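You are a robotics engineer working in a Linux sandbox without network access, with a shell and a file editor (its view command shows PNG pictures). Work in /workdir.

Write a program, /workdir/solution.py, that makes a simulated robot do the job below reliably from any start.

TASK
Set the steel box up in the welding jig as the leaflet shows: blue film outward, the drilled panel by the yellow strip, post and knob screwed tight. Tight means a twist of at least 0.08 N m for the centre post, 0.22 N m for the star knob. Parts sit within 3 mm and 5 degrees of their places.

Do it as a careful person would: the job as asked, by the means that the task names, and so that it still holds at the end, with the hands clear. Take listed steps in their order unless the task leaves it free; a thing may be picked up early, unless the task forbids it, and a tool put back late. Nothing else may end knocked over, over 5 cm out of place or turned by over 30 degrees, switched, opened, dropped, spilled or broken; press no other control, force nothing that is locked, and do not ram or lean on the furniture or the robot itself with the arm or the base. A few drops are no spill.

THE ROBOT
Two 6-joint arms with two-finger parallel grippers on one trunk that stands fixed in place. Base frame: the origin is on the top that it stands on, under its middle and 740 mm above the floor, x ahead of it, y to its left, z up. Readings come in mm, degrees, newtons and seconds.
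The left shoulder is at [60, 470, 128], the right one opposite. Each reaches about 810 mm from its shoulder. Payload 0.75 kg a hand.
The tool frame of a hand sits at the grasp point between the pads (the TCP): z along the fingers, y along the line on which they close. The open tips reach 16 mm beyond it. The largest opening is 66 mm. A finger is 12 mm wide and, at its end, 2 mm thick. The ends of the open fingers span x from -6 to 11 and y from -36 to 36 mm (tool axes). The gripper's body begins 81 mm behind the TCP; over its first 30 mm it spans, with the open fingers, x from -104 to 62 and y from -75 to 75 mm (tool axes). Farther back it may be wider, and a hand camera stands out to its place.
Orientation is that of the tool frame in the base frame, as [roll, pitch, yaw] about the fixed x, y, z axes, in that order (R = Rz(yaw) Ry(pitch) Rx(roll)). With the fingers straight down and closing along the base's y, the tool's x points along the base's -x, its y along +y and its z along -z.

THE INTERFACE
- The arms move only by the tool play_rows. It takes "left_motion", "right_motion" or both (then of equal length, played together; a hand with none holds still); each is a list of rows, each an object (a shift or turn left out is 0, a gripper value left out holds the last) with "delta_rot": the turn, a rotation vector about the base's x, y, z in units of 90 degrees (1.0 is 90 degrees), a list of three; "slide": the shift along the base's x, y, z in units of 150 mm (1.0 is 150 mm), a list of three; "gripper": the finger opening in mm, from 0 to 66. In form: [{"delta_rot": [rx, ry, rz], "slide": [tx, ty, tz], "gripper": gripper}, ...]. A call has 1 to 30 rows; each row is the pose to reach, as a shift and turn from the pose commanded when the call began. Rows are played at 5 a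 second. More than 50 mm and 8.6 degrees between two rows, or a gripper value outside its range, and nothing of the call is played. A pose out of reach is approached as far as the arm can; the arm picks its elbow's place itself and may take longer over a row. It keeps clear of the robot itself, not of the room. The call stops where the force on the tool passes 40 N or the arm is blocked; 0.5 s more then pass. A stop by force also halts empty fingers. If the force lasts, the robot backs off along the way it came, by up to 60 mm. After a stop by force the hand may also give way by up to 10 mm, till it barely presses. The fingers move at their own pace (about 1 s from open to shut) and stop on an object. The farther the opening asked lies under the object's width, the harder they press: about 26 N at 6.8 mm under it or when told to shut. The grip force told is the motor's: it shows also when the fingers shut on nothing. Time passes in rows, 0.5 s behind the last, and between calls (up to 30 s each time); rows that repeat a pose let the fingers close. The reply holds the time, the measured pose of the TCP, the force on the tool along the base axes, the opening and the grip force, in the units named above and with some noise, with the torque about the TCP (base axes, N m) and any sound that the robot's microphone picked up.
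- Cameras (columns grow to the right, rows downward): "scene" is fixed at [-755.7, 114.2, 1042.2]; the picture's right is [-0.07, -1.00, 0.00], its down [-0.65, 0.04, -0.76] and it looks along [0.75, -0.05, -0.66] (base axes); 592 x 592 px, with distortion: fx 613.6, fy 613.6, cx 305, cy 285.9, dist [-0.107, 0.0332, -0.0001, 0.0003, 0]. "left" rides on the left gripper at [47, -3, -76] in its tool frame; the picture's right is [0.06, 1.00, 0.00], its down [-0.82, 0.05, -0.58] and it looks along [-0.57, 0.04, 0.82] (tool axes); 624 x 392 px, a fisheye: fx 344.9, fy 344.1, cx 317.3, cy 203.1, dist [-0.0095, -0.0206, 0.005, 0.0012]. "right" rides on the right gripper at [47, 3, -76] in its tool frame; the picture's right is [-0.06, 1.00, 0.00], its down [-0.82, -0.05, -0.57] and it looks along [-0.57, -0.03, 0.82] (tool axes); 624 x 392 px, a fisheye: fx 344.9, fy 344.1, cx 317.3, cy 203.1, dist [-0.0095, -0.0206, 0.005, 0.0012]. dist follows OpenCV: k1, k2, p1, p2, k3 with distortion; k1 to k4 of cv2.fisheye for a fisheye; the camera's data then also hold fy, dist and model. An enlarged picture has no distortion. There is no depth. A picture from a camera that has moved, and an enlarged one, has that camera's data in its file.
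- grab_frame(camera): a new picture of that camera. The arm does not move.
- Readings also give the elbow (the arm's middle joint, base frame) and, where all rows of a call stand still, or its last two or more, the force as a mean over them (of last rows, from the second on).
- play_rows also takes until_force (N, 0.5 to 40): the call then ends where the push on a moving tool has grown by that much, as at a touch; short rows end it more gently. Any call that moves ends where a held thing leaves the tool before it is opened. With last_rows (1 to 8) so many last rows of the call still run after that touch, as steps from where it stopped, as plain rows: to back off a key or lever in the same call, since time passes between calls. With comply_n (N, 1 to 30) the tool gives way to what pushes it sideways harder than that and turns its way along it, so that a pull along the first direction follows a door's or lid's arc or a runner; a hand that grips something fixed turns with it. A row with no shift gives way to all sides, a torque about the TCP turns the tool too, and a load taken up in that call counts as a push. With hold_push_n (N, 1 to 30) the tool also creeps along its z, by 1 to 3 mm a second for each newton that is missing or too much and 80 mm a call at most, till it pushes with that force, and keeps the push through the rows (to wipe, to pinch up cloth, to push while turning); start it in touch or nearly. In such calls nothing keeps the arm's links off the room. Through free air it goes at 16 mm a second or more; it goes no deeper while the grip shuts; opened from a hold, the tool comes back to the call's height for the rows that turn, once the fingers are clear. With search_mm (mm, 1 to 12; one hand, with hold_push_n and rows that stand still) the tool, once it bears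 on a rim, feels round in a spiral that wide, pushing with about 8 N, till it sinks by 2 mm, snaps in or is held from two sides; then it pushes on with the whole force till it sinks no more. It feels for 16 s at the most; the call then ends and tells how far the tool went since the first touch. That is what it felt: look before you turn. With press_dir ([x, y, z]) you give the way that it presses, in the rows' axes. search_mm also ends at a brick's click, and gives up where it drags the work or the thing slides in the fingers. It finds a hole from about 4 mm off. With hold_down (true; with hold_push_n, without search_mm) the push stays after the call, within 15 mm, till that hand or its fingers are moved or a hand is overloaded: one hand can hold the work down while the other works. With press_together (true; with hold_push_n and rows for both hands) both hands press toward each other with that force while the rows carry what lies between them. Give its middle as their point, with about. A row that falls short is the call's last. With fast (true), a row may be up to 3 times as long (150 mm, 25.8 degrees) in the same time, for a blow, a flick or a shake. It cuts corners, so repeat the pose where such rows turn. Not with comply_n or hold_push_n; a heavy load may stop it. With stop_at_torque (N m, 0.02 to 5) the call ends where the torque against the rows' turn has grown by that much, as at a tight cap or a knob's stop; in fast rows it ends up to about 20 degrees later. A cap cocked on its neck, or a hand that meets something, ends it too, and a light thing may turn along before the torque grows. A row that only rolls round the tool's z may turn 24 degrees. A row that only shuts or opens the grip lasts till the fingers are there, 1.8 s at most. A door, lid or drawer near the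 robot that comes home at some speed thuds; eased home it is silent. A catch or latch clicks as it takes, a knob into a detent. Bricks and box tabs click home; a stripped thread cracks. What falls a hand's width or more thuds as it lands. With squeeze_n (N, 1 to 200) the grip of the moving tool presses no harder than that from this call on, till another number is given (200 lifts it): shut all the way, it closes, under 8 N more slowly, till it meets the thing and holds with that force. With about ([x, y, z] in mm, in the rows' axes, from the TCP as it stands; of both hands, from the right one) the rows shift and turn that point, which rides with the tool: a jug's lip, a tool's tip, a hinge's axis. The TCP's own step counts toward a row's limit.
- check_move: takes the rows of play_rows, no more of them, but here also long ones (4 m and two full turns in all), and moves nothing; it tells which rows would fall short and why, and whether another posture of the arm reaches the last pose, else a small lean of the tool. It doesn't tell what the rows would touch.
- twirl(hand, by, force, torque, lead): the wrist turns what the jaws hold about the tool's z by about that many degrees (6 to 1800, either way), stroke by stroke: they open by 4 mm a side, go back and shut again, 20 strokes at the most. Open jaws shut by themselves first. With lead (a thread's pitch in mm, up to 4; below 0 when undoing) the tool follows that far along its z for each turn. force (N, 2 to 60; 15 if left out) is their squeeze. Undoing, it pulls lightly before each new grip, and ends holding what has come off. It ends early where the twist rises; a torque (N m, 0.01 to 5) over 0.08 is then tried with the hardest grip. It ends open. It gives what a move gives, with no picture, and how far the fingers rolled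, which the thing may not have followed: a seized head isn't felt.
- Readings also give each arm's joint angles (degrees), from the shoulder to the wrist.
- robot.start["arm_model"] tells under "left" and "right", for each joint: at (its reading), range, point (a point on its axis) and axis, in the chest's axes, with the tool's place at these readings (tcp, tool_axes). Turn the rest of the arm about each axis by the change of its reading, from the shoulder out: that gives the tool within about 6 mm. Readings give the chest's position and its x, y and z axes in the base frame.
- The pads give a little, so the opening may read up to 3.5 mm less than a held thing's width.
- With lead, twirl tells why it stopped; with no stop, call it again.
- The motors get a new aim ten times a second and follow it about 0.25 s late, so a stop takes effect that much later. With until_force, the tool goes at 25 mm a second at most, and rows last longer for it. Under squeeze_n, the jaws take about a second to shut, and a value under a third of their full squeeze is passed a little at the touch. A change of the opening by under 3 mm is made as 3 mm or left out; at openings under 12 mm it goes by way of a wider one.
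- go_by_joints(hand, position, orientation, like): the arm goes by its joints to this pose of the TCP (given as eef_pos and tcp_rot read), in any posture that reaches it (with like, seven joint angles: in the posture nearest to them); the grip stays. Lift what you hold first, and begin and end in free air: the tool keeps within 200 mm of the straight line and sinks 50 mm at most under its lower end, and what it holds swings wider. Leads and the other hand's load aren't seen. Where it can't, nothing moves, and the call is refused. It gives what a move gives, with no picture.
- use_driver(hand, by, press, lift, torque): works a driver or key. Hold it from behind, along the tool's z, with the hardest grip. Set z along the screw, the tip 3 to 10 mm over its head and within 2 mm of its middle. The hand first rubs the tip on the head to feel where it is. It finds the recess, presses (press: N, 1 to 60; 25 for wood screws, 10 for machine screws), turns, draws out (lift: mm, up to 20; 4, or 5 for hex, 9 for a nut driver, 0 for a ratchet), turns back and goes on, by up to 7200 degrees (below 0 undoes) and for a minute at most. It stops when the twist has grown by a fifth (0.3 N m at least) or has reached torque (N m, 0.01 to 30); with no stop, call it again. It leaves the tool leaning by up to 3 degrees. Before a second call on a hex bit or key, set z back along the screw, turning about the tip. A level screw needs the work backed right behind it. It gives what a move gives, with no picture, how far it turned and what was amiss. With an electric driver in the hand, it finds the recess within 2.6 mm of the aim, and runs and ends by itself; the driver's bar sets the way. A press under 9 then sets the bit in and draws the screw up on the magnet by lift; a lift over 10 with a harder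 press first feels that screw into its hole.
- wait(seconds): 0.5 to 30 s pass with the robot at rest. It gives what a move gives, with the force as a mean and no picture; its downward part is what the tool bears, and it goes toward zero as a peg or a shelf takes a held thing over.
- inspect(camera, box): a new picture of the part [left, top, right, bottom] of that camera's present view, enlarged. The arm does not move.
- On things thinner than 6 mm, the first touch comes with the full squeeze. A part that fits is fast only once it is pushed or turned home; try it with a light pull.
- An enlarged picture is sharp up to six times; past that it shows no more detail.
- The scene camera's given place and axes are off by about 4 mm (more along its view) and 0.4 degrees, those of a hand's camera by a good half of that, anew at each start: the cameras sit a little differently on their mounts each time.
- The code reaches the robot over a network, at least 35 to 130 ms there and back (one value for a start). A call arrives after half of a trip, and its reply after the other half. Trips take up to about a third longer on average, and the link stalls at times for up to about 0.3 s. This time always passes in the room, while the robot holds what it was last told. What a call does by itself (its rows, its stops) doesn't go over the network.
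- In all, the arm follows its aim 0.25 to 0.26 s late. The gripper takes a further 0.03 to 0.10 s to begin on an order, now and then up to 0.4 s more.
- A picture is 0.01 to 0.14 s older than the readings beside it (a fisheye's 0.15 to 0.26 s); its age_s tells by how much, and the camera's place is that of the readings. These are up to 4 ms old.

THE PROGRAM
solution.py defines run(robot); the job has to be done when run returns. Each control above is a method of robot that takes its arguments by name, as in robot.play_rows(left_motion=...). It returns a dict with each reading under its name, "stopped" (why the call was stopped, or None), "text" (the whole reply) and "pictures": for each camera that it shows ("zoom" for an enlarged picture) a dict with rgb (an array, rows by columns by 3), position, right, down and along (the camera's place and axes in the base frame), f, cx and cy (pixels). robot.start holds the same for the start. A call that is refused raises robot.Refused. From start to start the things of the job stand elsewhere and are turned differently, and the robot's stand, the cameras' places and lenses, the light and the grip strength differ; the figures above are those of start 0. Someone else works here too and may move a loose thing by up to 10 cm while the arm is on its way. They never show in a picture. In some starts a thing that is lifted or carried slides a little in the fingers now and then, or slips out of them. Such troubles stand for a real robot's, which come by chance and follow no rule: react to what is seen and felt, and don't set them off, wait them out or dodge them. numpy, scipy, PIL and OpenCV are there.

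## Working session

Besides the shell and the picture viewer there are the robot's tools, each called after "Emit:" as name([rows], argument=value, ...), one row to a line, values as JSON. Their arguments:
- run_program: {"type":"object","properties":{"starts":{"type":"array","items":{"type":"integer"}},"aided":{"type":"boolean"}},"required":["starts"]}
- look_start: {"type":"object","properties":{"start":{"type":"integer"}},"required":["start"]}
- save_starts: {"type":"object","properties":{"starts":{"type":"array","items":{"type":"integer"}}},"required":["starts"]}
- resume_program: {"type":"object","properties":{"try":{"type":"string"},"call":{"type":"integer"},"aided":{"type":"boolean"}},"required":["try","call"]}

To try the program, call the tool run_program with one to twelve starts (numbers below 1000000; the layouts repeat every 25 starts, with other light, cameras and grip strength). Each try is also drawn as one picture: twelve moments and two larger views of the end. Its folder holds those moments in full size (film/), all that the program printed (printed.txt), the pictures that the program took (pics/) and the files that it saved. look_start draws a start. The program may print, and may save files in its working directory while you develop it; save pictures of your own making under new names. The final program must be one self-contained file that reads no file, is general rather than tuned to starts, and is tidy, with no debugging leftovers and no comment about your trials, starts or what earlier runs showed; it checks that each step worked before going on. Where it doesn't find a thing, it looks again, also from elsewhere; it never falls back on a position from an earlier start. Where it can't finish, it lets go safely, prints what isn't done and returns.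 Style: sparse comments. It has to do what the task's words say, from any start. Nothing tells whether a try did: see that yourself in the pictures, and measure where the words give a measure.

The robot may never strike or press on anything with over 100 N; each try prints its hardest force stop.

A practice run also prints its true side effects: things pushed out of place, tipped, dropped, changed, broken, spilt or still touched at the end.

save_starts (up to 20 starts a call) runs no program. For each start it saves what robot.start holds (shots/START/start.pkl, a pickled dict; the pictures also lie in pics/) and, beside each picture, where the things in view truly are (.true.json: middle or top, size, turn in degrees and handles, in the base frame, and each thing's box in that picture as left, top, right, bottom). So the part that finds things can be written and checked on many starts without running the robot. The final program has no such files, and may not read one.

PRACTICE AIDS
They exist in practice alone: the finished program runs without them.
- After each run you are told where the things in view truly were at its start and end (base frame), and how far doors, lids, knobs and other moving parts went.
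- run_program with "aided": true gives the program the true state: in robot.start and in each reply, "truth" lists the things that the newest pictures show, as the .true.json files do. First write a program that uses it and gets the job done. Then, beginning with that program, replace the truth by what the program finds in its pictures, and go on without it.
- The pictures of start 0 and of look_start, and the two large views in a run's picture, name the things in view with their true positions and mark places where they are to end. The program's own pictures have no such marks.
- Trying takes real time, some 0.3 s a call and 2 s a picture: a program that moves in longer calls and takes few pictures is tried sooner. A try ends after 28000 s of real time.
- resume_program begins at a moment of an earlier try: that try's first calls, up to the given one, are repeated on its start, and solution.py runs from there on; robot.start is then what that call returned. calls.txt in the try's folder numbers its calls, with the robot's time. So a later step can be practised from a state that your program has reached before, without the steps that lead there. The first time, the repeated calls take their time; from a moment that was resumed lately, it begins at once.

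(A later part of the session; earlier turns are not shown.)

```bash
cd /workdir && sed -n 338,470p runs/029_start5/say.txt | cut -c1-170
```

```text
676 v85 plan cover(233,-120,15.1 t1 y165) cost 3.2 width 24 opening 40 lean 15  [-70.4 61.1 37.5 -14.3 68.2 -138.9]
676 v85 go 1
684 v86 review cover(233,-120,15.1 t1 y165) 0.81 182 [0.2 0.4 -4.6 -0.9 -0.1 0.1]
690 v86 creep 4.07 -0.91 [-1.2 2.3 -5.5 1.0 -0.7 -0.2]
692 v86 creep 3.90 1.18 [-1.3 2.6 -4.7 2.1 -0.8 -0.7]
696 v86 at grip [-0.0 -0.7 -1.0 -0.1 -0.2 0.2]
698 v86 gripped 23.70 [-0.4 -0.4 -1.1 -0.1 -0.1 -0.1]
700 v86 lifted [-1.3 1.5 -0.9 0.4 0.2 -0.3] 23.70
700 v86 go 2
705 v87 anchor 0.00 0 [0.0 -0.0 0.0 0.0 0.0 -0.0]
705 v87 in hand cover 0.80 195 [-0.7 -0.4 0.5 0.1 1.2 0.1]
712 v88 anchor 0.00 0 [0.0 -0.0 0.0 0.0 0.0 -0.0]
712 v88 in hand cover 0.77 173 [-0.1 0.2 -0.2 0.1 -0.7 -0.2]
712 v88 at gate 42 0 0 [-0.2 0.2 -0.0 0.4 0.2 -0.1]
715 v88 creep -0.20 -0.08 [-0.8 -1.2 -0.4 -0.8 -0.8 -0.1]
725 v89 anchor 0.79 64 [-0.1 -0.1 -0.1 -0.0 -0.0 0.1]
725 v89 in hand cover 0.76 158 [0.2 -0.4 -0.1 -0.3 -0.4 0.1]
729 v89 at gate 8 0 0 [-0.1 0.0 -1.1 -0.2 0.2 -0.0]
730 v89 creep 0.18 0.48 [0.6 0.4 -0.2 -0.7 -0.5 -0.4]
731 v89 creep 0.60 2.58 [-0.2 0.7 -1.0 -0.3 0.0 -0.3]
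732 v89 creep 3.17 4.59 [-0.2 0.9 -2.9 -0.4 -0.0 -0.3]
733 v89 creep 3.04 3.64 [-0.0 0.7 -2.9 -0.5 -0.1 -0.3]
735 v89 creep 3.18 3.41 [-0.1 0.7 -2.9 -0.5 -0.1 -0.3]
736 v89 creep 3.14 2.52 [0.0 0.6 -3.0 -0.6 -0.2 -0.2]
737 v89 creep 3.16 4.17 [-0.1 0.7 -3.0 -0.6 -0.4 -0.3]
738 v89 creep 3.05 3.40 [-0.1 0.7 -3.0 -0.7 -0.5 -0.3]
739 v89 creep 3.05 3.42 [-0.0 0.7 -3.0 -0.8 -0.5 -0.3]
740 v89 creep 3.13 3.17 [-0.4 0.9 -3.1 -0.2 0.2 -0.3]
740 v90 anchor 0.86 83 [-0.2 -0.5 0.2 0.0 0.0 -0.0]
740 v90 in hand cover 0.80 178 [0.1 0.7 0.1 0.5 4.0 -0.2]
740 v90 landed 2.10 [-0.2 0.8 1.7 4.1 0.1 0.5]
740 v90 TROUBLE the cover does not go home
743 v90 recover 23.70 True
746 v91 in hand cover 0.75 186 [-0.1 0.0 -0.0 -0.0 -0.0 -0.1]
746 v91 go 1
749 v92 anchor 0.00 0 [0.0 -0.0 0.0 0.0 0.0 -0.0]
749 v92 in hand cover 0.74 183 [0.1 -0.1 0.1 0.0 0.1 -0.1]
756 v93 anchor 0.00 0 [0.0 -0.0 0.0 0.0 0.0 -0.0]
756 v93 in hand cover 0.75 187 [-0.1 0.0 -0.0 -0.0 -0.0 0.0]
759 v93 at gate 42 0 0 [0.1 0.3 -1.3 -0.4 -0.4 0.2]
760 v93 creep 2.57 1.20 [-1.2 0.7 -2.1 -0.2 0.1 -0.2]
761 v93 creep 1.99 1.73 [-1.2 0.4 -1.4 -0.0 0.4 -0.3]
764 v94 anchor 0.71 48 [-0.2 -0.3 -0.2 0.0 -0.0 -0.0]
764 v94 in hand cover 0.77 177 [-0.0 -0.1 -0.0 0.1 -0.0 0.1]
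769 v94 at gate 8 0 0 [0.1 0.2 -0.7 -0.0 0.0 -0.2]
770 v94 creep 2.96 4.22 [-1.3 0.9 -3.0 -0.0 0.1 -0.2]
772 v94 creep 1.75 -1.01 [-0.2 0.4 -1.4 -0.3 -0.3 -0.3]
773 v94 creep 2.80 3.37 [-0.7 0.5 -2.7 -0.5 -0.5 -0.3]
774 v94 creep 2.98 2.12 [-0.8 0.6 -2.7 -0.5 -0.6 -0.3]
775 v94 creep 2.77 1.79 [-0.4 0.4 -2.7 -0.5 -0.6 -0.3]
776 v94 creep 2.79 2.89 [-0.5 0.5 -2.7 -0.5 -0.6 -0.3]
778 v94 creep 2.90 2.33 [-0.6 0.6 -2.7 -0.5 -0.6 -0.3]
779 v94 creep 2.88 2.12 [-0.7 0.6 -2.7 -0.5 -0.7 -0.3]
780 v94 creep 3.05 2.76 [-1.2 1.0 -2.8 0.2 0.2 -0.3]
781 v94 creep 3.17 1.46 [-0.9 0.5 -2.6 0.1 0.0 -0.3]
781 v95 anchor 0.71 66 [-0.6 -0.3 -0.1 -0.0 0.0 -0.0]
781 v95 in hand cover 0.78 166 [-0.8 0.3 0.3 0.3 4.4 -0.5]
781 v95 landed 1.60 [0.4 0.7 1.6 4.3 0.2 0.9]
781 v95 TROUBLE the cover does not go home
784 v95 recover 23.70 True
787 v96 in hand cover 0.68 168 [-0.6 0.2 -0.1 0.2 0.1 -0.2]
787 v96 go 2
820 v97 in hand cover 0.79 195 [0.5 -0.4 -0.0 -0.4 -0.3 0.2]
824 v97 creep 1.92 -0.19 [-0.5 -0.5 -1.4 -0.5 -0.1 -0.3]
825 v97 creep 2.96 1.37 [-0.7 1.2 -2.5 -0.5 -0.2 -0.4]
826 v97 creep 0.80 -0.95 [-0.1 -0.5 -0.5 -1.1 -0.5 -0.4]
831 v97 plan cover(193,9,12.5 t1 y120) cost 2.5 width 24 opening 40 lean 7  [-70.6 40.5 74.7 -12.3 62.2 -108.6]
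831 v97 go 1
   TRUTH top cover [183.0 0.0 15.0] y119 t0
836 v98 review cover(193,9,12.5 t1 y120) 0.83 208 [-0.7 -0.0 -0.3 -0.5 1.0 0.1]
841 v98 creep 1.16 0.62 [0.6 0.8 -1.7 0.0 -1.2 -0.0]
843 v98 creep 0.53 0.29 [-0.5 -0.2 -1.0 -0.6 -1.4 -0.2]
848 v98 at grip [-0.0 -0.0 1.0 -1.1 -0.8 0.3]
849 v98 gripped 23.00 [-0.7 0.6 0.7 -1.0 -0.6 0.1]
851 v98 lifted [-1.1 1.7 -0.9 0.3 0.2 -0.5] 23.00
851 v98 go 2
855 v99 anchor 0.93 53 [0.0 -0.7 0.2 -0.0 0.0 0.1]
855 v99 in hand cover 0.71 168 [0.3 0.1 -0.0 0.5 -0.0 0.1]
859 v100 anchor 0.97 70 [-0.4 -0.8 0.5 -0.0 0.0 0.1]
859 v100 in hand cover 0.72 169 [-0.0 -0.0 -0.1 -0.0 -0.1 0.0]
859 v100 at gate 42 0 0 [-0.3 0.2 0.2 -0.3 -0.5 0.1]
862 v100 creep 1.88 4.76 [-1.9 1.7 -2.4 0.1 0.2 -0.3]
863 v100 creep 0.54 -2.51 [-0.4 0.3 0.3 -0.4 -0.5 -0.3]
870 v101 anchor 0.83 120 [0.1 -0.4 0.2 -0.0 -0.0 0.2]
870 v101 in hand cover 0.81 174 [0.0 -0.0 0.0 -0.0 0.0 0.0]
870 v101 at gate 8 0 0 [-0.2 -0.1 0.1 -0.5 -0.6 0.2]
872 v101 creep 1.47 1.71 [-0.8 0.2 -2.2 -0.1 0.1 0.0]
874 v101 creep 2.53 2.06 [-0.6 0.5 -2.0 -0.1 0.1 0.0]
875 v101 creep 2.73 4.67 [-0.6 0.4 -2.6 -0.4 -0.3 -0.3]
876 v101 creep 2.96 3.96 [-0.7 0.5 -2.6 -0.4 -0.3 -0.3]
877 v101 creep 3.04 2.54 [-0.7 0.5 -2.7 -0.4 -0.3 -0.3]
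878 v101 creep 3.03 2.36 [-0.7 0.5 -2.7 -0.4 -0.3 -0.3]
880 v101 creep 3.03 2.87 [-0.7 0.5 -2.7 -0.4 -0.3 -0.3]
881 v101 creep 3.03 3.83 [-0.7 0.5 -2.7 -0.4 -0.3 -0.3]
882 v101 creep 3.06 3.28 [-0.8 0.5 -2.7 -0.4 -0.3 -0.3]
883 v101 creep 3.05 2.88 [-0.8 0.5 -2.7 -0.4 -0.3 -0.3]
883 v102 anchor 0.85 142 [0.0 -0.4 -0.4 -0.0 0.0 0.1]
883 v102 in hand cover 0.77 151 [-0.6 -0.3 0.1 -0.5 3.4 0.3]
883 v102 landed 1.70 [-0.1 0.3 2.4 3.9 0.4 0.1]
883 v102 TROUBLE the cover does not go home
886 v102 recover 23.00 True
888 v103 in hand cover 0.76 178 [-0.1 0.1 -0.0 -0.1 -0.0 -0.2]
888 v103 go 1
891 v104 anchor 0.97 56 [0.2 -0.3 0.1 -0.0 0.0 0.1]
891 v104 in hand cover 0.71 168 [-0.1 -0.0 0.0 0.1 -0.0 -0.1]
899 v105 anchor 0.97 57 [-0.1 -1.8 0.6 -0.0 0.0 0.3]
899 v105 in hand cover 0.72 171 [0.1 0.1 0.1 0.0 0.0 0.1]
903 v105 at gate 42 0 0 [-0.0 -0.1 -1.2 -0.4 -0.4 0.2]
904 v105 creep 1.24 0.75 [-0.9 0.3 -1.2 -0.1 -0.0 -0.2]
905 v105 creep 2.25 1.96 [-1.0 1.1 -2.1 0.1 0.3 -0.2]
906 v105 creep 0.63 -2.65 [0.0 -0.3 -0.2 -0.5 -0.2 -0.4]
914 v106 anchor 0.78 105 [0.1 -0.5 -0.1 0.0 -0.0 0.2]
914 v106 in hand cover 0.76 168 [-0.1 -0.2 -0.0 -0.0 -0.1 0.1]
924 v106 at gate 8 0 0 [-1.0 1.0 -0.6 -0.5 -0.4 0.2]
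925 v106 creep 2.73 3.96 [-1.1 1.3 -2.3 -0.0 0.1 0.1]
926 v106 creep 1.97 0.79 [-0.8 0.3 -1.3 -0.6 -0.2 -0.2]
927 v106 creep 3.41 4.40 [-1.0 0.5 -3.1 -0.7 -0.5 -0.2]
928 v106 creep 3.20 3.52 [-1.2 0.9 -3.0 -0.2 -0.0 -0.3]
930 v106 creep 3.36 0.25 [-0.9 0.9 -2.8 -0.3 -0.3 -0.3]
931 v106 creep 3.18 1.28 [-0.8 0.8 -2.7 -0.6 -0.5 -0.3]
932 v106 creep 3.10 0.98 [-0.9 0.6 -2.8 -0.8 -0.7 -0.2]
933 v106 creep 2.18 2.37 [-1.1 0.8 -1.9 -0.1 0.2 -0.3]
933 v107 anchor 0.84 136 [-0.1 -0.5 -0.4 -0.0 0.1 0.1]
933 v107 in hand cover 0.75 141 [-0.5 -0.0 0.0 -0.2 2.6 0.1]
933 v107 landed 0.90 [-0.2 -0.5 1.3 2.4 0.4 0.3]
   TRUTH top cover [315.0 250.0 98.0] y46 t0
939 v108 anchor 0.92 303 [-0.0 0.0 -0.4 -0.1 0.0 -0.0]
939 v109 afar 0.91 1226 [2.0 0.3 -3.2 0.4 0.1 0.0]
939 v109 check cover 0.84 546 [-0.4 -1.2 -0.7 0.4 -0.1 0.7] loose 0.83 519 [-0.4 -1.2 -0.9 0.5 -0.1 0.7]
939 v109 MOUNTED cover
939 v109 TROUBLE the washer cannot be taken where it lies
939 v109 recover 33.90 False
972 v109 go 1
```

```bash
cd /workdir && cat dev.py sv.py hv.py src/e_fit.py
```

```text
import glob,json,pickle,sys,os
from PIL import Image
for _f in sorted(glob.glob('/workdir/src/[a-y]_*.py')): exec(compile(open(_f).read(),_f,'exec'))
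np.set_printoptions(precision=2,suppress=True,linewidth=200)
def loadpic(f):
    d=json.load(open(f.replace('.png','.json'))); d['rgb']=np.array(Image.open(f).convert('RGB')); return d
def save(f,im): Image.fromarray(im).save(f)
def draw(view,items,scale=1,others=()):
    im=cv2.resize(view.rgb,None,fx=scale,fy=scale,interpolation=cv2.INTER_CUBIC)
    cs,_=cv2.findContours((~view.free).astype(np.uint8),cv2.RETR_LIST,cv2.CHAIN_APPROX_SIMPLE)
    cv2.drawContours(im,[(c*scale).astype(np.int32) for c in cs],-1,(0,120,255),1)
    for it in items:
        sh,T=it[:2]; col=it[2] if len(it)>2 else (0,255,0)
        _,uv,n=outline(view,sh,T,others)
        for u in uv:
            x,y=np.round((u+0.5)*scale-0.5).astype(int); im[max(y,0):y+1+(scale>1),max(x,0):x+1+(scale>1)]=col
    return im
def grid(ims,cols,f):
    h=max(i.shape[0] for i in ims);w=max(i.shape[1] for i in ims); rows=(len(ims)+cols-1)//cols
    W=np.zeros((h*rows,w*cols,3),np.uint8)
    for k,i in enumerate(ims): W[h*(k//cols):h*(k//cols)+i.shape[0],w*(k%cols):w*(k%cols)+i.shape[1]]=i
    save(f,W)
def bundle(build,p,obs,free,iters=4,reach=2.5,sigma=(20,20,20,5,5,5),damp=2.0):
    p=dict(p)
    for it in range(iters):
        sh=build(p); alt=[build({**p,k:p[k]+1e-3}) for k in free]
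        H=np.eye(len(free))*damp; g=np.zeros(len(free)); shares=[]
        for o in obs:
            v,T=o[:2]; oth=o[2] if len(o)>2 else ()
            f=refine([v],sh,T,sigma,(3,2),oth); T=o[1]=f.T; shares.append(f.share)
            P,uv,n=outline(v,sh,T,oth)
            if len(P)<10: continue
            off,st=edge_offsets(v,uv,n,reach)
            w=np.clip((st-v.grain)/(3*v.grain),0,1)*np.maximum(1-(off/(reach*1.1))**2,0)**2; k=w.argmax(1); i=np.arange(len(P)); w=w[i,k]; off=off[i,k]
            sl=np.stack([((v.project(apply(T,P+0.05*e))-uv)*n).sum(1)/0.05 for e in np.eye(3)],1); Jp=np.hstack([sl,np.cross(P,sl)*np.pi/180])
            cols=[]
            for a in alt:
                P2,uv2,_=outline(v,a,T,oth)
                if len(P2)!=len(P) or np.abs(P2-P).max()>0.05:
                    j=((P[:,None]-P2[None])**2).sum(2).argmin(1); ok=np.abs(P2[j]-P).max(1)<0.05
                    cols.append(((uv2[j]-uv)*n).sum(1)/1e-3*ok)
                else: cols.append(((uv2-uv)*n).sum(1)/1e-3)
            Jk=np.stack(cols,1); A=Jp.T@(Jp*w[:,None])+np.diag(1/np.square(sigma)); B=Jp.T@(Jk*w[:,None]); Ai=np.linalg.inv(A)
            H+=Jk.T@(Jk*w[:,None])-B.T@Ai@B; g+=Jk.T@(w*off)-B.T@Ai@(Jp.T@(w*off))
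        d=np.linalg.solve(H,g)
        for k,x in zip(free,d): p[k]+=x
        print(it,round(np.mean(shares),3),{k:round(float(p[k]),2) for k in free})
    return p
def qof(r,side='left'):
    j=r[side+'_joint angles']; g=-1 if side=='left' else 1
    return vec(g*j[0],j[1]+CRANK,j[3]-CRANK,g*j[4],j[5],g*j[6])
def mkview(e):
    T=e['T']; v=View(dict(rgb=cv2.imdecode(e['rgb'],1),position=T[:3,3],right=T[:3,0],down=T[:3,1],along=T[:3,2],f=e['f'][0],fy=e['f'][1],cx=e['c'][0],cy=e['c'][1],dist=e['dist'],model='fisheye' if e['fisheye'] else ''))
    v.q,v.tool,v.given,v.opening,v.tag,v.t,v.e=e['q'],e['tool'],e['given'],e['opening'],e['tag'],e['t'],e; v.mask_fingers(v.tool,v.opening+1.2*(e['load']>0)); return v
def loadlog(d): return pickle.load(open(f'/workdir/runs/{d}/log.pkl','rb'))
def views(L,tag=""): return [mkview(e) for e in L['log'] if e['kind']=='view' and e['tag'].startswith(tag)]
def recal(L,vs):
    m=Calibration(vec(60,470,128)); m.x=L['x']; m.mount=L['mount']
    for v in vs:
        v.tool=m.tool(v.q,v.e['load']); v.T=v.tool@m.camera(v.given); v.mask_fingers(v.tool,v.opening)
    return vs
def over(view,items,size=400,others=(),box=None):
    x0,y0,w,h=box or (0,0,view.w,view.h); k=size/w
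    im=cv2.resize(np.ascontiguousarray(view.rgb[y0:y0+h,x0:x0+w]),None,fx=k,fy=k,interpolation=cv2.INTER_AREA if k<1 else cv2.INTER_CUBIC)
    for it in items:
        _,uv,n=outline(view,it[0],it[1],others)
        for u in uv: cv2.circle(im,tuple(int(a) for a in ((u-(x0,y0)+.5)*k-.5)*8),5,it[2] if len(it)>2 else (0,255,0),-1,cv2.LINE_AA,3)
    return im

def recal(L,vs):
    if 'newx' not in L:
        m=Calibration(vec(60,470,128)); m.mount=L['mount']; m.origin=shifted(L['jig'],Z*(FEET-L['jig'][2,3])); m.x=L['x'].copy(); m.x[30:]=0
        if L['jig'][2,3]<1:
            jig=make_jig()
            for v in views(L,'calib')[3:]+views(L,'survey'):
                f=refine([v],jig,L['jig'],LOOSE,(8,6,4,3,2))
                if f.share>.68 and f.count>150: m.learn(v.q,0,v,f)
        L['newx']=m
    m=L['newx']
    for v in vs:
        v.tool=m.tool(v.q,v.e['load']); v.T=v.tool@m.camera(v.given); v.mask_fingers(v.tool,v.opening)
    return vs

def say(*a,**k): pass
def keep(*a,**k): pass
import types
def world_at(L,e,key='after'):
    w=World(types.SimpleNamespace(shoulder=vec(60,470,128)))
    for t,T in zip([w.jig,w.leaflet,w.rack,w.board]+w.parts,e.get(key) or e['before']): t.T=T
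    return w
def getview(L,n):
    e=[e for e in L['log'] if e['kind']=='view'][n]
    if e['tool'] is not None: return mkview(e)
    T=e['T']; v=View(dict(rgb=cv2.imdecode(e['rgb'],1),position=T[:3,3],right=T[:3,0],down=T[:3,1],along=T[:3,2],f=e['f'][0],fy=e['f'][1],cx=e['c'][0],cy=e['c'][1],dist=e['dist'])); v.e=e; return v
def showviews(d,ns,size=624,cols=2,plain=False,box=None):
    L=loadlog(d); ims=[]
    for n in ns:
        v=getview(L,n); w=world_at(L,v.e); bx=box or (0,0,v.w,v.h); k=size/bx[2]
        im=over(v,[],size,box=bx)
        if not plain:
          for t in w.known(w.trunk):
            _,uv,_=outline(v,t.shape,t.T,w.screens(t))
            for u in uv[::2]: cv2.circle(im,tuple(int(a) for a in ((u-bx[:2]+.5)*k-.5)*8),4,(0,255,0) if isinstance(t,Part) else (255,0,255),-1,cv2.LINE_AA,3)
        cv2.putText(im,str(n),(4,16),0,.55,(255,255,0),2); ims.append(im)
    grid(ims,cols,'/tmp/a.png')
TAG=['']
def goodbad(v,shape,T,size,box,others=()):
    im=over(v,[],size,box=box); k=size/box[2]
    P,uv,n=outline(v,shape,T,others); off,st=edge_offsets(v,uv,n,2)
    near=max(1.1,0.3*v.f[0]/norm(T[:3,3]-v.T[:3,3]))
    ok=((np.abs(off)<near)&(st>v.grain*1.5)).any(1)
    for u,g in zip(uv,ok): cv2.circle(im,tuple(int(a) for a in ((u-box[:2]+.5)*k-.5)*8),12,(0,255,0) if g else (0,200,255),-1,cv2.LINE_AA,3)
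    return im
def heldview(d,n):
    L=loadlog(d); v=getview(L,n); w=world_at(L,v.e); return v,w,w.parts[v.e['held']]
from dev import *
kw=eval('dict('+(sys.argv[3] if len(sys.argv)>3 else '')+')')
showviews(sys.argv[1],eval(sys.argv[2]),**kw)
from dev import *
ims=[]
for a in sys.argv[1:]:
    d,n=a.split(':'); d=d.replace('_','_start'); v,w,p=heldview(d,int(n))
    box=(0,0,592,592) if v.e['tool'] is None else (180,60,270,270) if p.radius<65 else (116,0,392,392)
    if v.e['tool'] is None: box=(0,0,v.w,v.h)
    ims.append(goodbad(v,p.shape,p.T,420,box,w.screens(p)))
grid(ims,3,'/tmp/a.png')


def sample(image, uv):
    flat = uv.reshape(-1, 2).astype(np.float32)
    pad = -len(flat) % 1024
    grid = np.vstack([flat, np.zeros((pad, 2), np.float32)]).reshape(-1, 1024, 2)
    out = cv2.remap(image, grid, None, cv2.INTER_LINEAR, borderMode=cv2.BORDER_REPLICATE)
    return out.reshape((-1,) + image.shape[2:])[:len(flat)].reshape(uv.shape[:-1] + image.shape[2:])


def screened(P, eye, others, grow):
    hidden = np.zeros(len(P), bool)
    for shape, T in others:
        hidden |= shape.hides(apply(inv(T), P), apply(inv(T), eye), grow)
    return hidden


class Group:
    """Shapes that keep their poses to one another."""

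    round = False

    def __init__(self, members):
        self.members = members

    def seen_from(self, eye):
        points, directions = [], []
        for k, (shape, T) in enumerate(self.members):
            P, D = shape.seen_from(apply(inv(T), eye))
            P = apply(T, P)
            keep = ~screened(P, eye, self.members[:k] + self.members[k + 1:], 0.5)
            points.append(P[keep])
            directions.append(D[keep] @ T[:3, :3].T)
        return np.vstack(points), np.vstack(directions)


def outline(view, shape, T, others=()):
    """Edge points of a shape that the picture can show: model points, pixels and their normals."""
    eye = view.T[:3, 3]
    P, D = shape.seen_from(apply(inv(T), eye))
    W = apply(T, P)
    uv = view.project(W)
    along = view.project(apply(T, P + 0.2 * D)) - uv
    keep = view.inside(uv, 3) & ((W - eye) @ view.T[:3, 2] > 5)
    keep &= np.linalg.norm(along, axis=1) > 0.04 * view.f[0] / np.linalg.norm(W - eye, axis=1)
    keep[keep] = view.past_fingers(W[keep], uv[keep])
    keep[keep] = ~screened(W[keep], eye, [*others, *view.screens], 1.2)
    along = unit(along[keep])
    return P[keep], uv[keep], np.stack([-along[:, 1], along[:, 0]], 1)


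def edge_offsets(view, uv, normals, reach):
    """Up to three edges across each point: offsets in pixels and strengths."""
    t = np.arange(-reach - 1.5, reach + 1.51, 0.5)
    along = np.stack([normals[:, 1], -normals[:, 0]], 1)
    grid = uv[:, None] + t[None, :, None] * normals[:, None]
    profile = sum(sample(view.lab, grid + k * along[:, None]) for k in (-1.2, 0, 1.2)) / 3
    g = np.linalg.norm(profile[:, 4:] - profile[:, :-4], axis=2) / 2
    a, b, c = g[:, :-2], g[:, 1:-1], g[:, 2:]
    peak = np.where((b > a) & (b >= c) & (b > 0.3 * g.max(1, keepdims=True)), b, 0)
    where = t[3:-3] + 0.25 * (a - c) / np.minimum(a - 2 * b + c, -1e-6)
    best = np.argsort(-peak, 1)[:, :3]
    return np.take_along_axis(where, best, 1), np.take_along_axis(peak, best, 1)


def nudged(T, x):
    return T @ pose(x[:3], rot(x[3:]))


def deviation(T, ref):
    D = inv(ref) @ T
    return np.concatenate([D[:3, 3], rotvec(D[:3, :3])])


class Fit:
    def __init__(self, T, share=0.0, count=0, info=None):
        self.T, self.share, self.count = T, share, count
        self.info = np.zeros((6, 6)) if info is None else info
        self.score = count * (2 - 1 / share) if share else -1e6


def refine(views, shape, T, sigma, reaches=(6, 3, 2), others=(), frame=None, prior=None):
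    """Fit a shape's edges to pictures; sigma is how far it may stray, in mm and degrees of a frame on it."""
    prior = T if prior is None else prior
    F = np.eye(4) if frame is None else inv(prior) @ frame
    A = np.kron(np.eye(2), F[:3, :3].T)
    A[:3, 3:] = F[:3, :3].T @ np.radians(np.cross(np.eye(3), F[:3, 3])).T
    stiff = A.T @ np.diag(1 / np.square(np.array(sigma, float))) @ A
    stiff[5, 5] += 1e4 * shape.round
    fit = Fit(T)
    for reach in reaches:
        found = []
        for view in views:
            P, uv, normals = outline(view, shape, T, others)
            if len(P):
                found.append((view, P, uv, normals) + edge_offsets(view, uv, normals, reach))
        if sum(len(f[1]) for f in found) < 8:
            return Fit(T)
        for width in (1.0, 0.7, 0.5, 0.4):
            width = max(1.1, width * reach)
            info, pull, good, total = np.zeros((6, 6)), np.zeros(6), 0, 0
            for view, P, uv, normals, offsets, strength in found:
                now = view.project(apply(T, P))
                slope = np.stack([((view.project(apply(T, P + 0.05 * e)) - now) * normals).sum(1) / 0.05
                                  for e in np.eye(3)], 1)
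                J = np.hstack([slope, np.cross(P, slope) * np.pi / 180])
                miss = offsets - ((now - uv) * normals).sum(1)[:, None]
                trust = np.clip((strength - view.grain) / (3 * view.grain), 0, 1)
                weight = trust * np.maximum(1 - (miss / (1.5 * width)) ** 2, 0) ** 2
                pick = np.arange(len(P)), weight.argmax(1)
                w, miss = weight[pick], miss[pick]
                info += J.T @ (J * w[:, None])
                pull += J.T @ (w * miss)
                near = max(1.1, 0.3 * view.f[0] / norm(T[:3, 3] - view.T[:3, 3]))
                good += int(((w > 0.1) & (np.abs(miss) < near)).sum())
                total += len(P)
            T = nudged(T, np.linalg.solve(info + stiff, pull - stiff @ deviation(T, prior)))
            fit = Fit(T, good / total, good, info)
    return fit


def edge_scores(view, uv, normals, blur):
    """How well the picture's edges run along the given ones; the last but one axis is averaged."""
    t = sample(view.tensor(blur), uv)
    nx, ny = normals[..., 0], normals[..., 1]
    return (t[..., 0] * (nx * nx - ny * ny) + t[..., 1] * 2 * nx * ny).mean(-1)


def best_shift(view, shape, T, reach, others=(), blur=1.5):
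    """The shift in the picture at which the shape's edges match best: (score, from, to)."""
    _, uv, normals = outline(view, shape, T, others)
    if len(uv) < 8:
        return -1.0, view.c, view.c
    thin = slice(None, None, 1 + len(uv) // 250)
    steps = np.arange(-reach, reach + 0.1, blur)
    shifts = np.stack(np.meshgrid(steps, steps), -1).reshape(-1, 2)
    scores = edge_scores(view, uv[thin] + shifts[:, None], normals[thin], blur)
    k = int(scores.argmax())
    return float(scores[k]), uv.mean(0), uv.mean(0) + shifts[k]


def search(view, shape, T, reach, yaws=(0,), others=(), about=None):
    """For each turn about the vertical, the best level shift within reach: (score, pose), best first."""
    scale = view.f[0] / norm(T[:3, 3] - view.T[:3, 3])
    blur = min((1.2, 1.8, 2.7, 4, 6), key=lambda b: abs(b - reach * scale / 14))
    steps = np.arange(-reach, reach + 0.01, blur / scale)
    shifts = np.stack(np.meshgrid(steps, steps), -1).reshape(-1, 2)
    found = []
    for yaw in yaws:
        U = turned(T, rz(yaw), about)
        P, uv, normals = outline(view, shape, U, others)
        if len(P) >= 12:
            thin = slice(None, None, 1 + len(P) // 200)
            W = apply(U, P[thin])
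            slope = np.stack([view.project(W + e) - uv[thin] for e in (X, Y)])
            scores = edge_scores(view, uv[thin] + np.tensordot(shifts, slope, 1), normals[thin], blur)
            k = int(scores.argmax())
            found.append((float(scores[k]), shifted(U, vec(*shifts[k], 0))))
    return sorted(found, key=lambda f: -f[0])


def swing(view, T, start, end):
    """The pose turned about the camera, so that one pixel goes to another."""
    a, b = view.rays(np.array([start, end])) @ view.T[:3, :3].T
    return turned(T, between(a, b), view.T[:3, 3])


def best(fits):
    return max(fits, key=lambda f: f.score, default=Fit(np.eye(4)))
```

```bash
cd /workdir && python3 sv.py 029_start5 "[89,90,107,108]" "plain=True,size=624,cols=2" && grep -h "landed" -B1 runs/02[789]_*/say.txt | grep -A1 "in hand cover" | grep landed; grep -h "check cover" runs/02[789]_*/say.txt; grep -h "check.*panel" runs/029_start5/say.txt runs/029_start3/say.txt
```

```text
872 v102 landed -0.70 [-0.1 0.7 -0.8 -1.6 0.6 0.6]
848 v95 landed -0.20 [-0.2 0.7 -2.2 1.0 -0.0 0.7]
724 v91 landed 0.30 [1.8 0.2 0.3 -0.1 -0.2 0.5]
808 v99 landed 0.90 [0.4 0.0 0.4 0.7 0.2 0.1]
971 v106 landed 0.10 [-0.4 -0.6 0.2 -0.3 -0.1 0.3]
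691 v92 landed 0.40 [-0.4 0.9 0.1 -0.8 -0.1 0.2]
845 v102 landed -0.00 [0.7 1.2 0.3 -0.3 0.4 -0.0]
753 v96 landed -1.30 [-0.0 -1.4 -0.5 -0.3 -0.1 0.2]
731 v92 landed -0.50 [0.5 -0.1 -0.2 -0.4 -0.2 -0.0]
805 v92 landed -0.30 [-0.4 0.5 -0.3 0.3 0.1 0.5]
740 v90 landed 2.10 [-0.2 0.8 1.7 4.1 0.1 0.5]
781 v95 landed 1.60 [0.4 0.7 1.6 4.3 0.2 0.9]
883 v102 landed 1.70 [-0.1 0.3 2.4 3.9 0.4 0.1]
933 v107 landed 0.90 [-0.2 -0.5 1.3 2.4 0.4 0.3]
877 v104 check cover 0.73 526 [0.3 0.8 -0.7 0.1 -0.1 0.9] loose 0.69 476 [0.8 0.8 -0.7 0.1 0.6 1.0]
854 v97 check cover 0.77 556 [-0.2 -0.0 -0.5 0.1 0.0 0.5] loose 0.77 554 [-0.2 -0.0 -0.5 0.1 0.0 0.5]
730 v93 check cover 0.77 499 [1.4 -0.3 -0.3 0.4 -0.1 0.4] loose 0.77 517 [1.8 -0.4 -0.6 0.5 0.4 0.2]
814 v101 check cover 0.89 752 [0.3 -0.6 0.2 0.2 0.1 0.2] loose 0.89 747 [0.3 -0.6 0.2 0.2 0.2 0.2]
977 v108 check cover 0.84 585 [-0.7 -0.9 -0.5 -0.1 -0.2 0.0] loose 0.84 587 [-0.8 -0.9 -0.6 -0.1 -0.2 -0.0]
695 v94 check cover 0.79 553 [-0.2 1.7 -0.4 -0.1 0.0 0.2] loose 0.78 545 [-0.2 1.8 -0.5 -0.2 0.0 0.2]
850 v104 check cover 0.78 579 [0.5 1.3 -0.4 -0.2 0.0 -0.0] loose 0.77 578 [0.5 1.3 -0.5 -0.2 0.0 -0.0]
758 v98 check cover 0.84 518 [-0.2 -0.7 -0.2 -0.2 -0.3 -0.1] loose 0.84 520 [-0.2 -0.7 -0.3 -0.3 -0.4 -0.1]
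737 v94 check cover 0.82 503 [0.5 -0.4 -0.3 -0.6 -0.4 0.3] loose 0.83 515 [0.8 -0.7 -0.0 -0.8 -0.4 0.4]
810 v94 check cover 0.78 536 [-0.4 0.9 -0.3 0.5 -0.1 0.4] loose 0.80 560 [-0.4 0.8 -0.6 0.5 -0.5 0.4]
939 v109 check cover 0.84 546 [-0.4 -1.2 -0.7 0.4 -0.1 0.7] loose 0.83 519 [-0.4 -1.2 -0.9 0.5 -0.1 0.7]
516 v58 check drilled panel 0.88 287 [0.4 0.1 0.1 -0.1 0.0 0.3] loose 0.90 292 [1.5 0.3 1.0 -0.1 -0.4 0.4]
557 v67 check long panel 0.86 319 [-0.0 -0.2 -0.1 0.2 -0.0 0.3] loose 0.87 325 [-0.0 -0.1 -0.0 0.3 -0.0 0.3]
617 v76 check short panel 0.88 176 [0.3 -0.0 -0.5 -0.1 -0.2 0.4] loose 0.94 175 [0.4 -0.4 -1.2 -0.4 0.5 0.4]
676 v85 check short panel 0.55 106 [0.1 -0.5 -0.3 0.1 -0.2 0.9] loose 0.86 135 [-1.3 -0.5 0.2 0.3 0.4 1.7]
502 v58 check drilled panel 0.94 351 [0.0 0.2 -0.1 -0.1 0.0 0.5] loose 0.95 354 [-0.1 0.1 -0.3 -0.2 -0.0 0.5]
550 v67 check long panel 0.85 259 [-0.1 0.2 -0.0 0.2 0.1 0.4] loose 0.86 267 [-0.2 0.2 -0.0 0.3 0.2 0.4]
596 v76 check short panel 0.86 212 [-0.1 -0.4 -0.3 0.2 0.0 -0.1] loose 0.88 218 [-0.7 -0.3 -0.3 0.3 0.0 -0.0]
658 v85 check short panel 0.91 243 [-0.2 -0.0 -0.2 -0.3 0.2 0.2] loose 0.92 245 [-0.3 -0.1 -0.3 -0.4 0.3 0.2]
```

View /tmp/a.png

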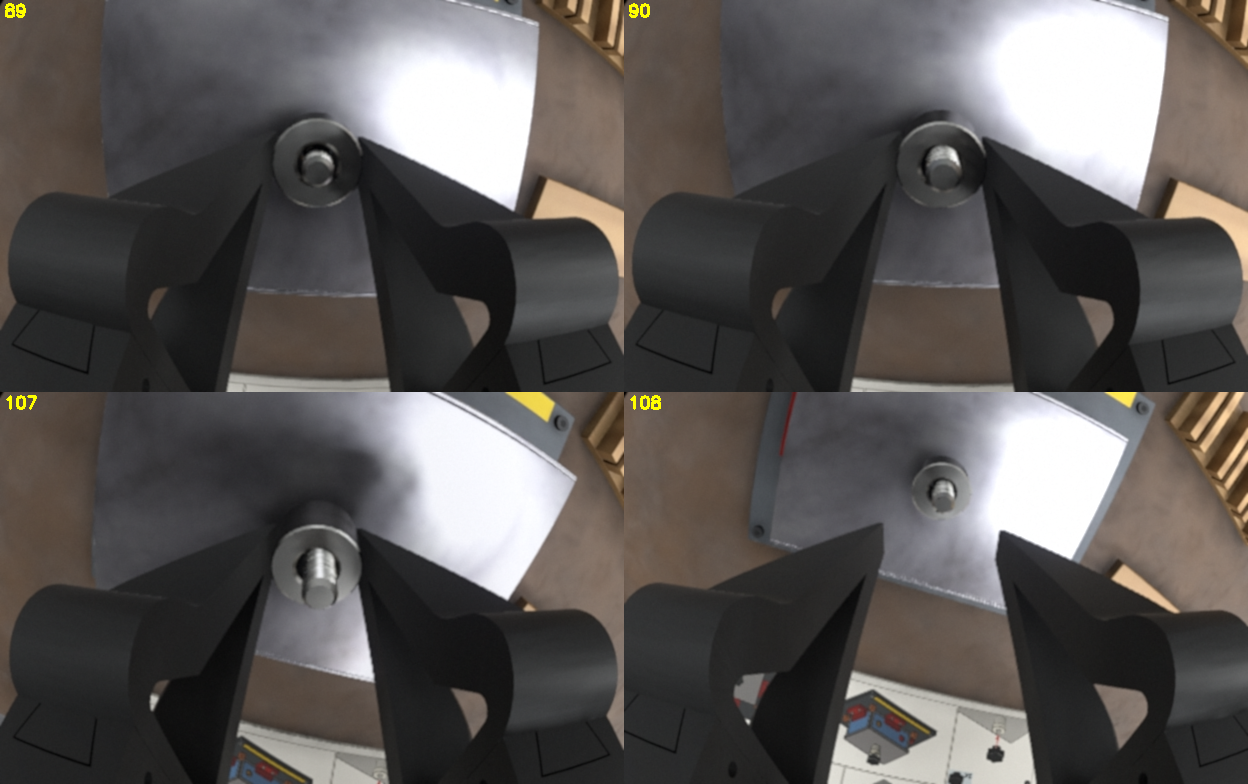

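```bash
cd /workdir && cat t16.py | head -20; python3 - <<'E'
import json,glob,numpy as np
P=[]
for s in range(20):
    for f in glob.glob(f'shots/{s}/**/*.true.json',recursive=True):
        d=json.load(open(f))
        d=d if isinstance(d,list) else d.get('things',d)
        for t in d:
            c=t.get('centre') or t.get('middle') or t.get('top')
            P.append((s,t['name'],c))
names=sorted({n for _,n,_ in P})
for n in names:
    A=np.array([c for _,m,c in P if m==n]); h=np.degrees(np.arctan2(A[:,1]-470,A[:,0]-60)); r=np.hypot(A[:,0]-60,A[:,1]-470)
    print(n,len(A),A.min(0),A.max(0),'h',h.min().round(),h.max().round(),'r',r.min().round(),r.max().round())
E
```

```text
from dev import *
def truth(s):
    out={}
    for f in glob.glob(f'shots/{s}/pics/*.true.json'):
        d=json.load(open(f)); 
        if isinstance(d,dict): d=[v for v in d.values() if isinstance(v,list) and v and isinstance(v[0],dict)][0]
        for t in d: out[(t['name'],tuple(t['centre']))]=t
    return list(out.values())
if __name__=='__main__':
  for s in range(20):
    tr=truth(s); o=f'{s:2d}'
    for n in ('top cover','slotted block','centre post','purge ring','thrust washer','star knob'):
        o+=' |'+n.split()[-1][:2]
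        for t in sorted((t for t in tr if t['name']==n),key=lambda t:heading(vec(*t['centre'])-(60,470,0)))[:2]:
            p=vec(*t['centre'])-(60,470,0); o+=' %d@%d'%(norm(p[:2]),heading(p))
    print(o)
centre post 60 [584. 306.  70.] [735. 491.  70.] h -16.0 2.0 r 526.0 677.0
drilled side panel 60 [419. 399.  45.] [556. 572.  45.] h -11.0 14.0 r 366.0 496.0
leaflet 21 [495.  -5. 133.] [601. 101. 133.] h -46.0 -34.0 r 614.0 676.0
long side panel 60 [448. 435.  45.] [590. 608.  45.] h -5.0 17.0 r 393.0 532.0
panel rack 60 [402. 380.  14.] [539. 553.  14.] h -15.0 12.0 r 346.0 479.0
peg board 51 [555. 255.  12.] [669. 444.  12.] h -22.0 -3.0 r 496.0 615.0
purge ring 60 [454. 156.   7.] [755. 539.  19.] h -39.0 7.0 r 412.0 697.0
short side panel 120 [348. 326.  45.] [522. 535.  45.] h -25.0 10.0 r 288.0 462.0
slotted block 240 [-19. -29.  14.] [457. 406.  14.] h -104.0 -24.0 r 153.0 536.0
star knob 60 [453. 197.  12.] [756. 428.  24.] h -34.0 -5.0 r 426.0 719.0
thrust washer 60 [391. 154.   5.] [780. 671.   5.] h -39.0 18.0 r 332.0 760.0
top cover 60 [  38. -196.   15.] [278. -26.  15.] h -92.0 -69.0 r 533.0 680.0
```

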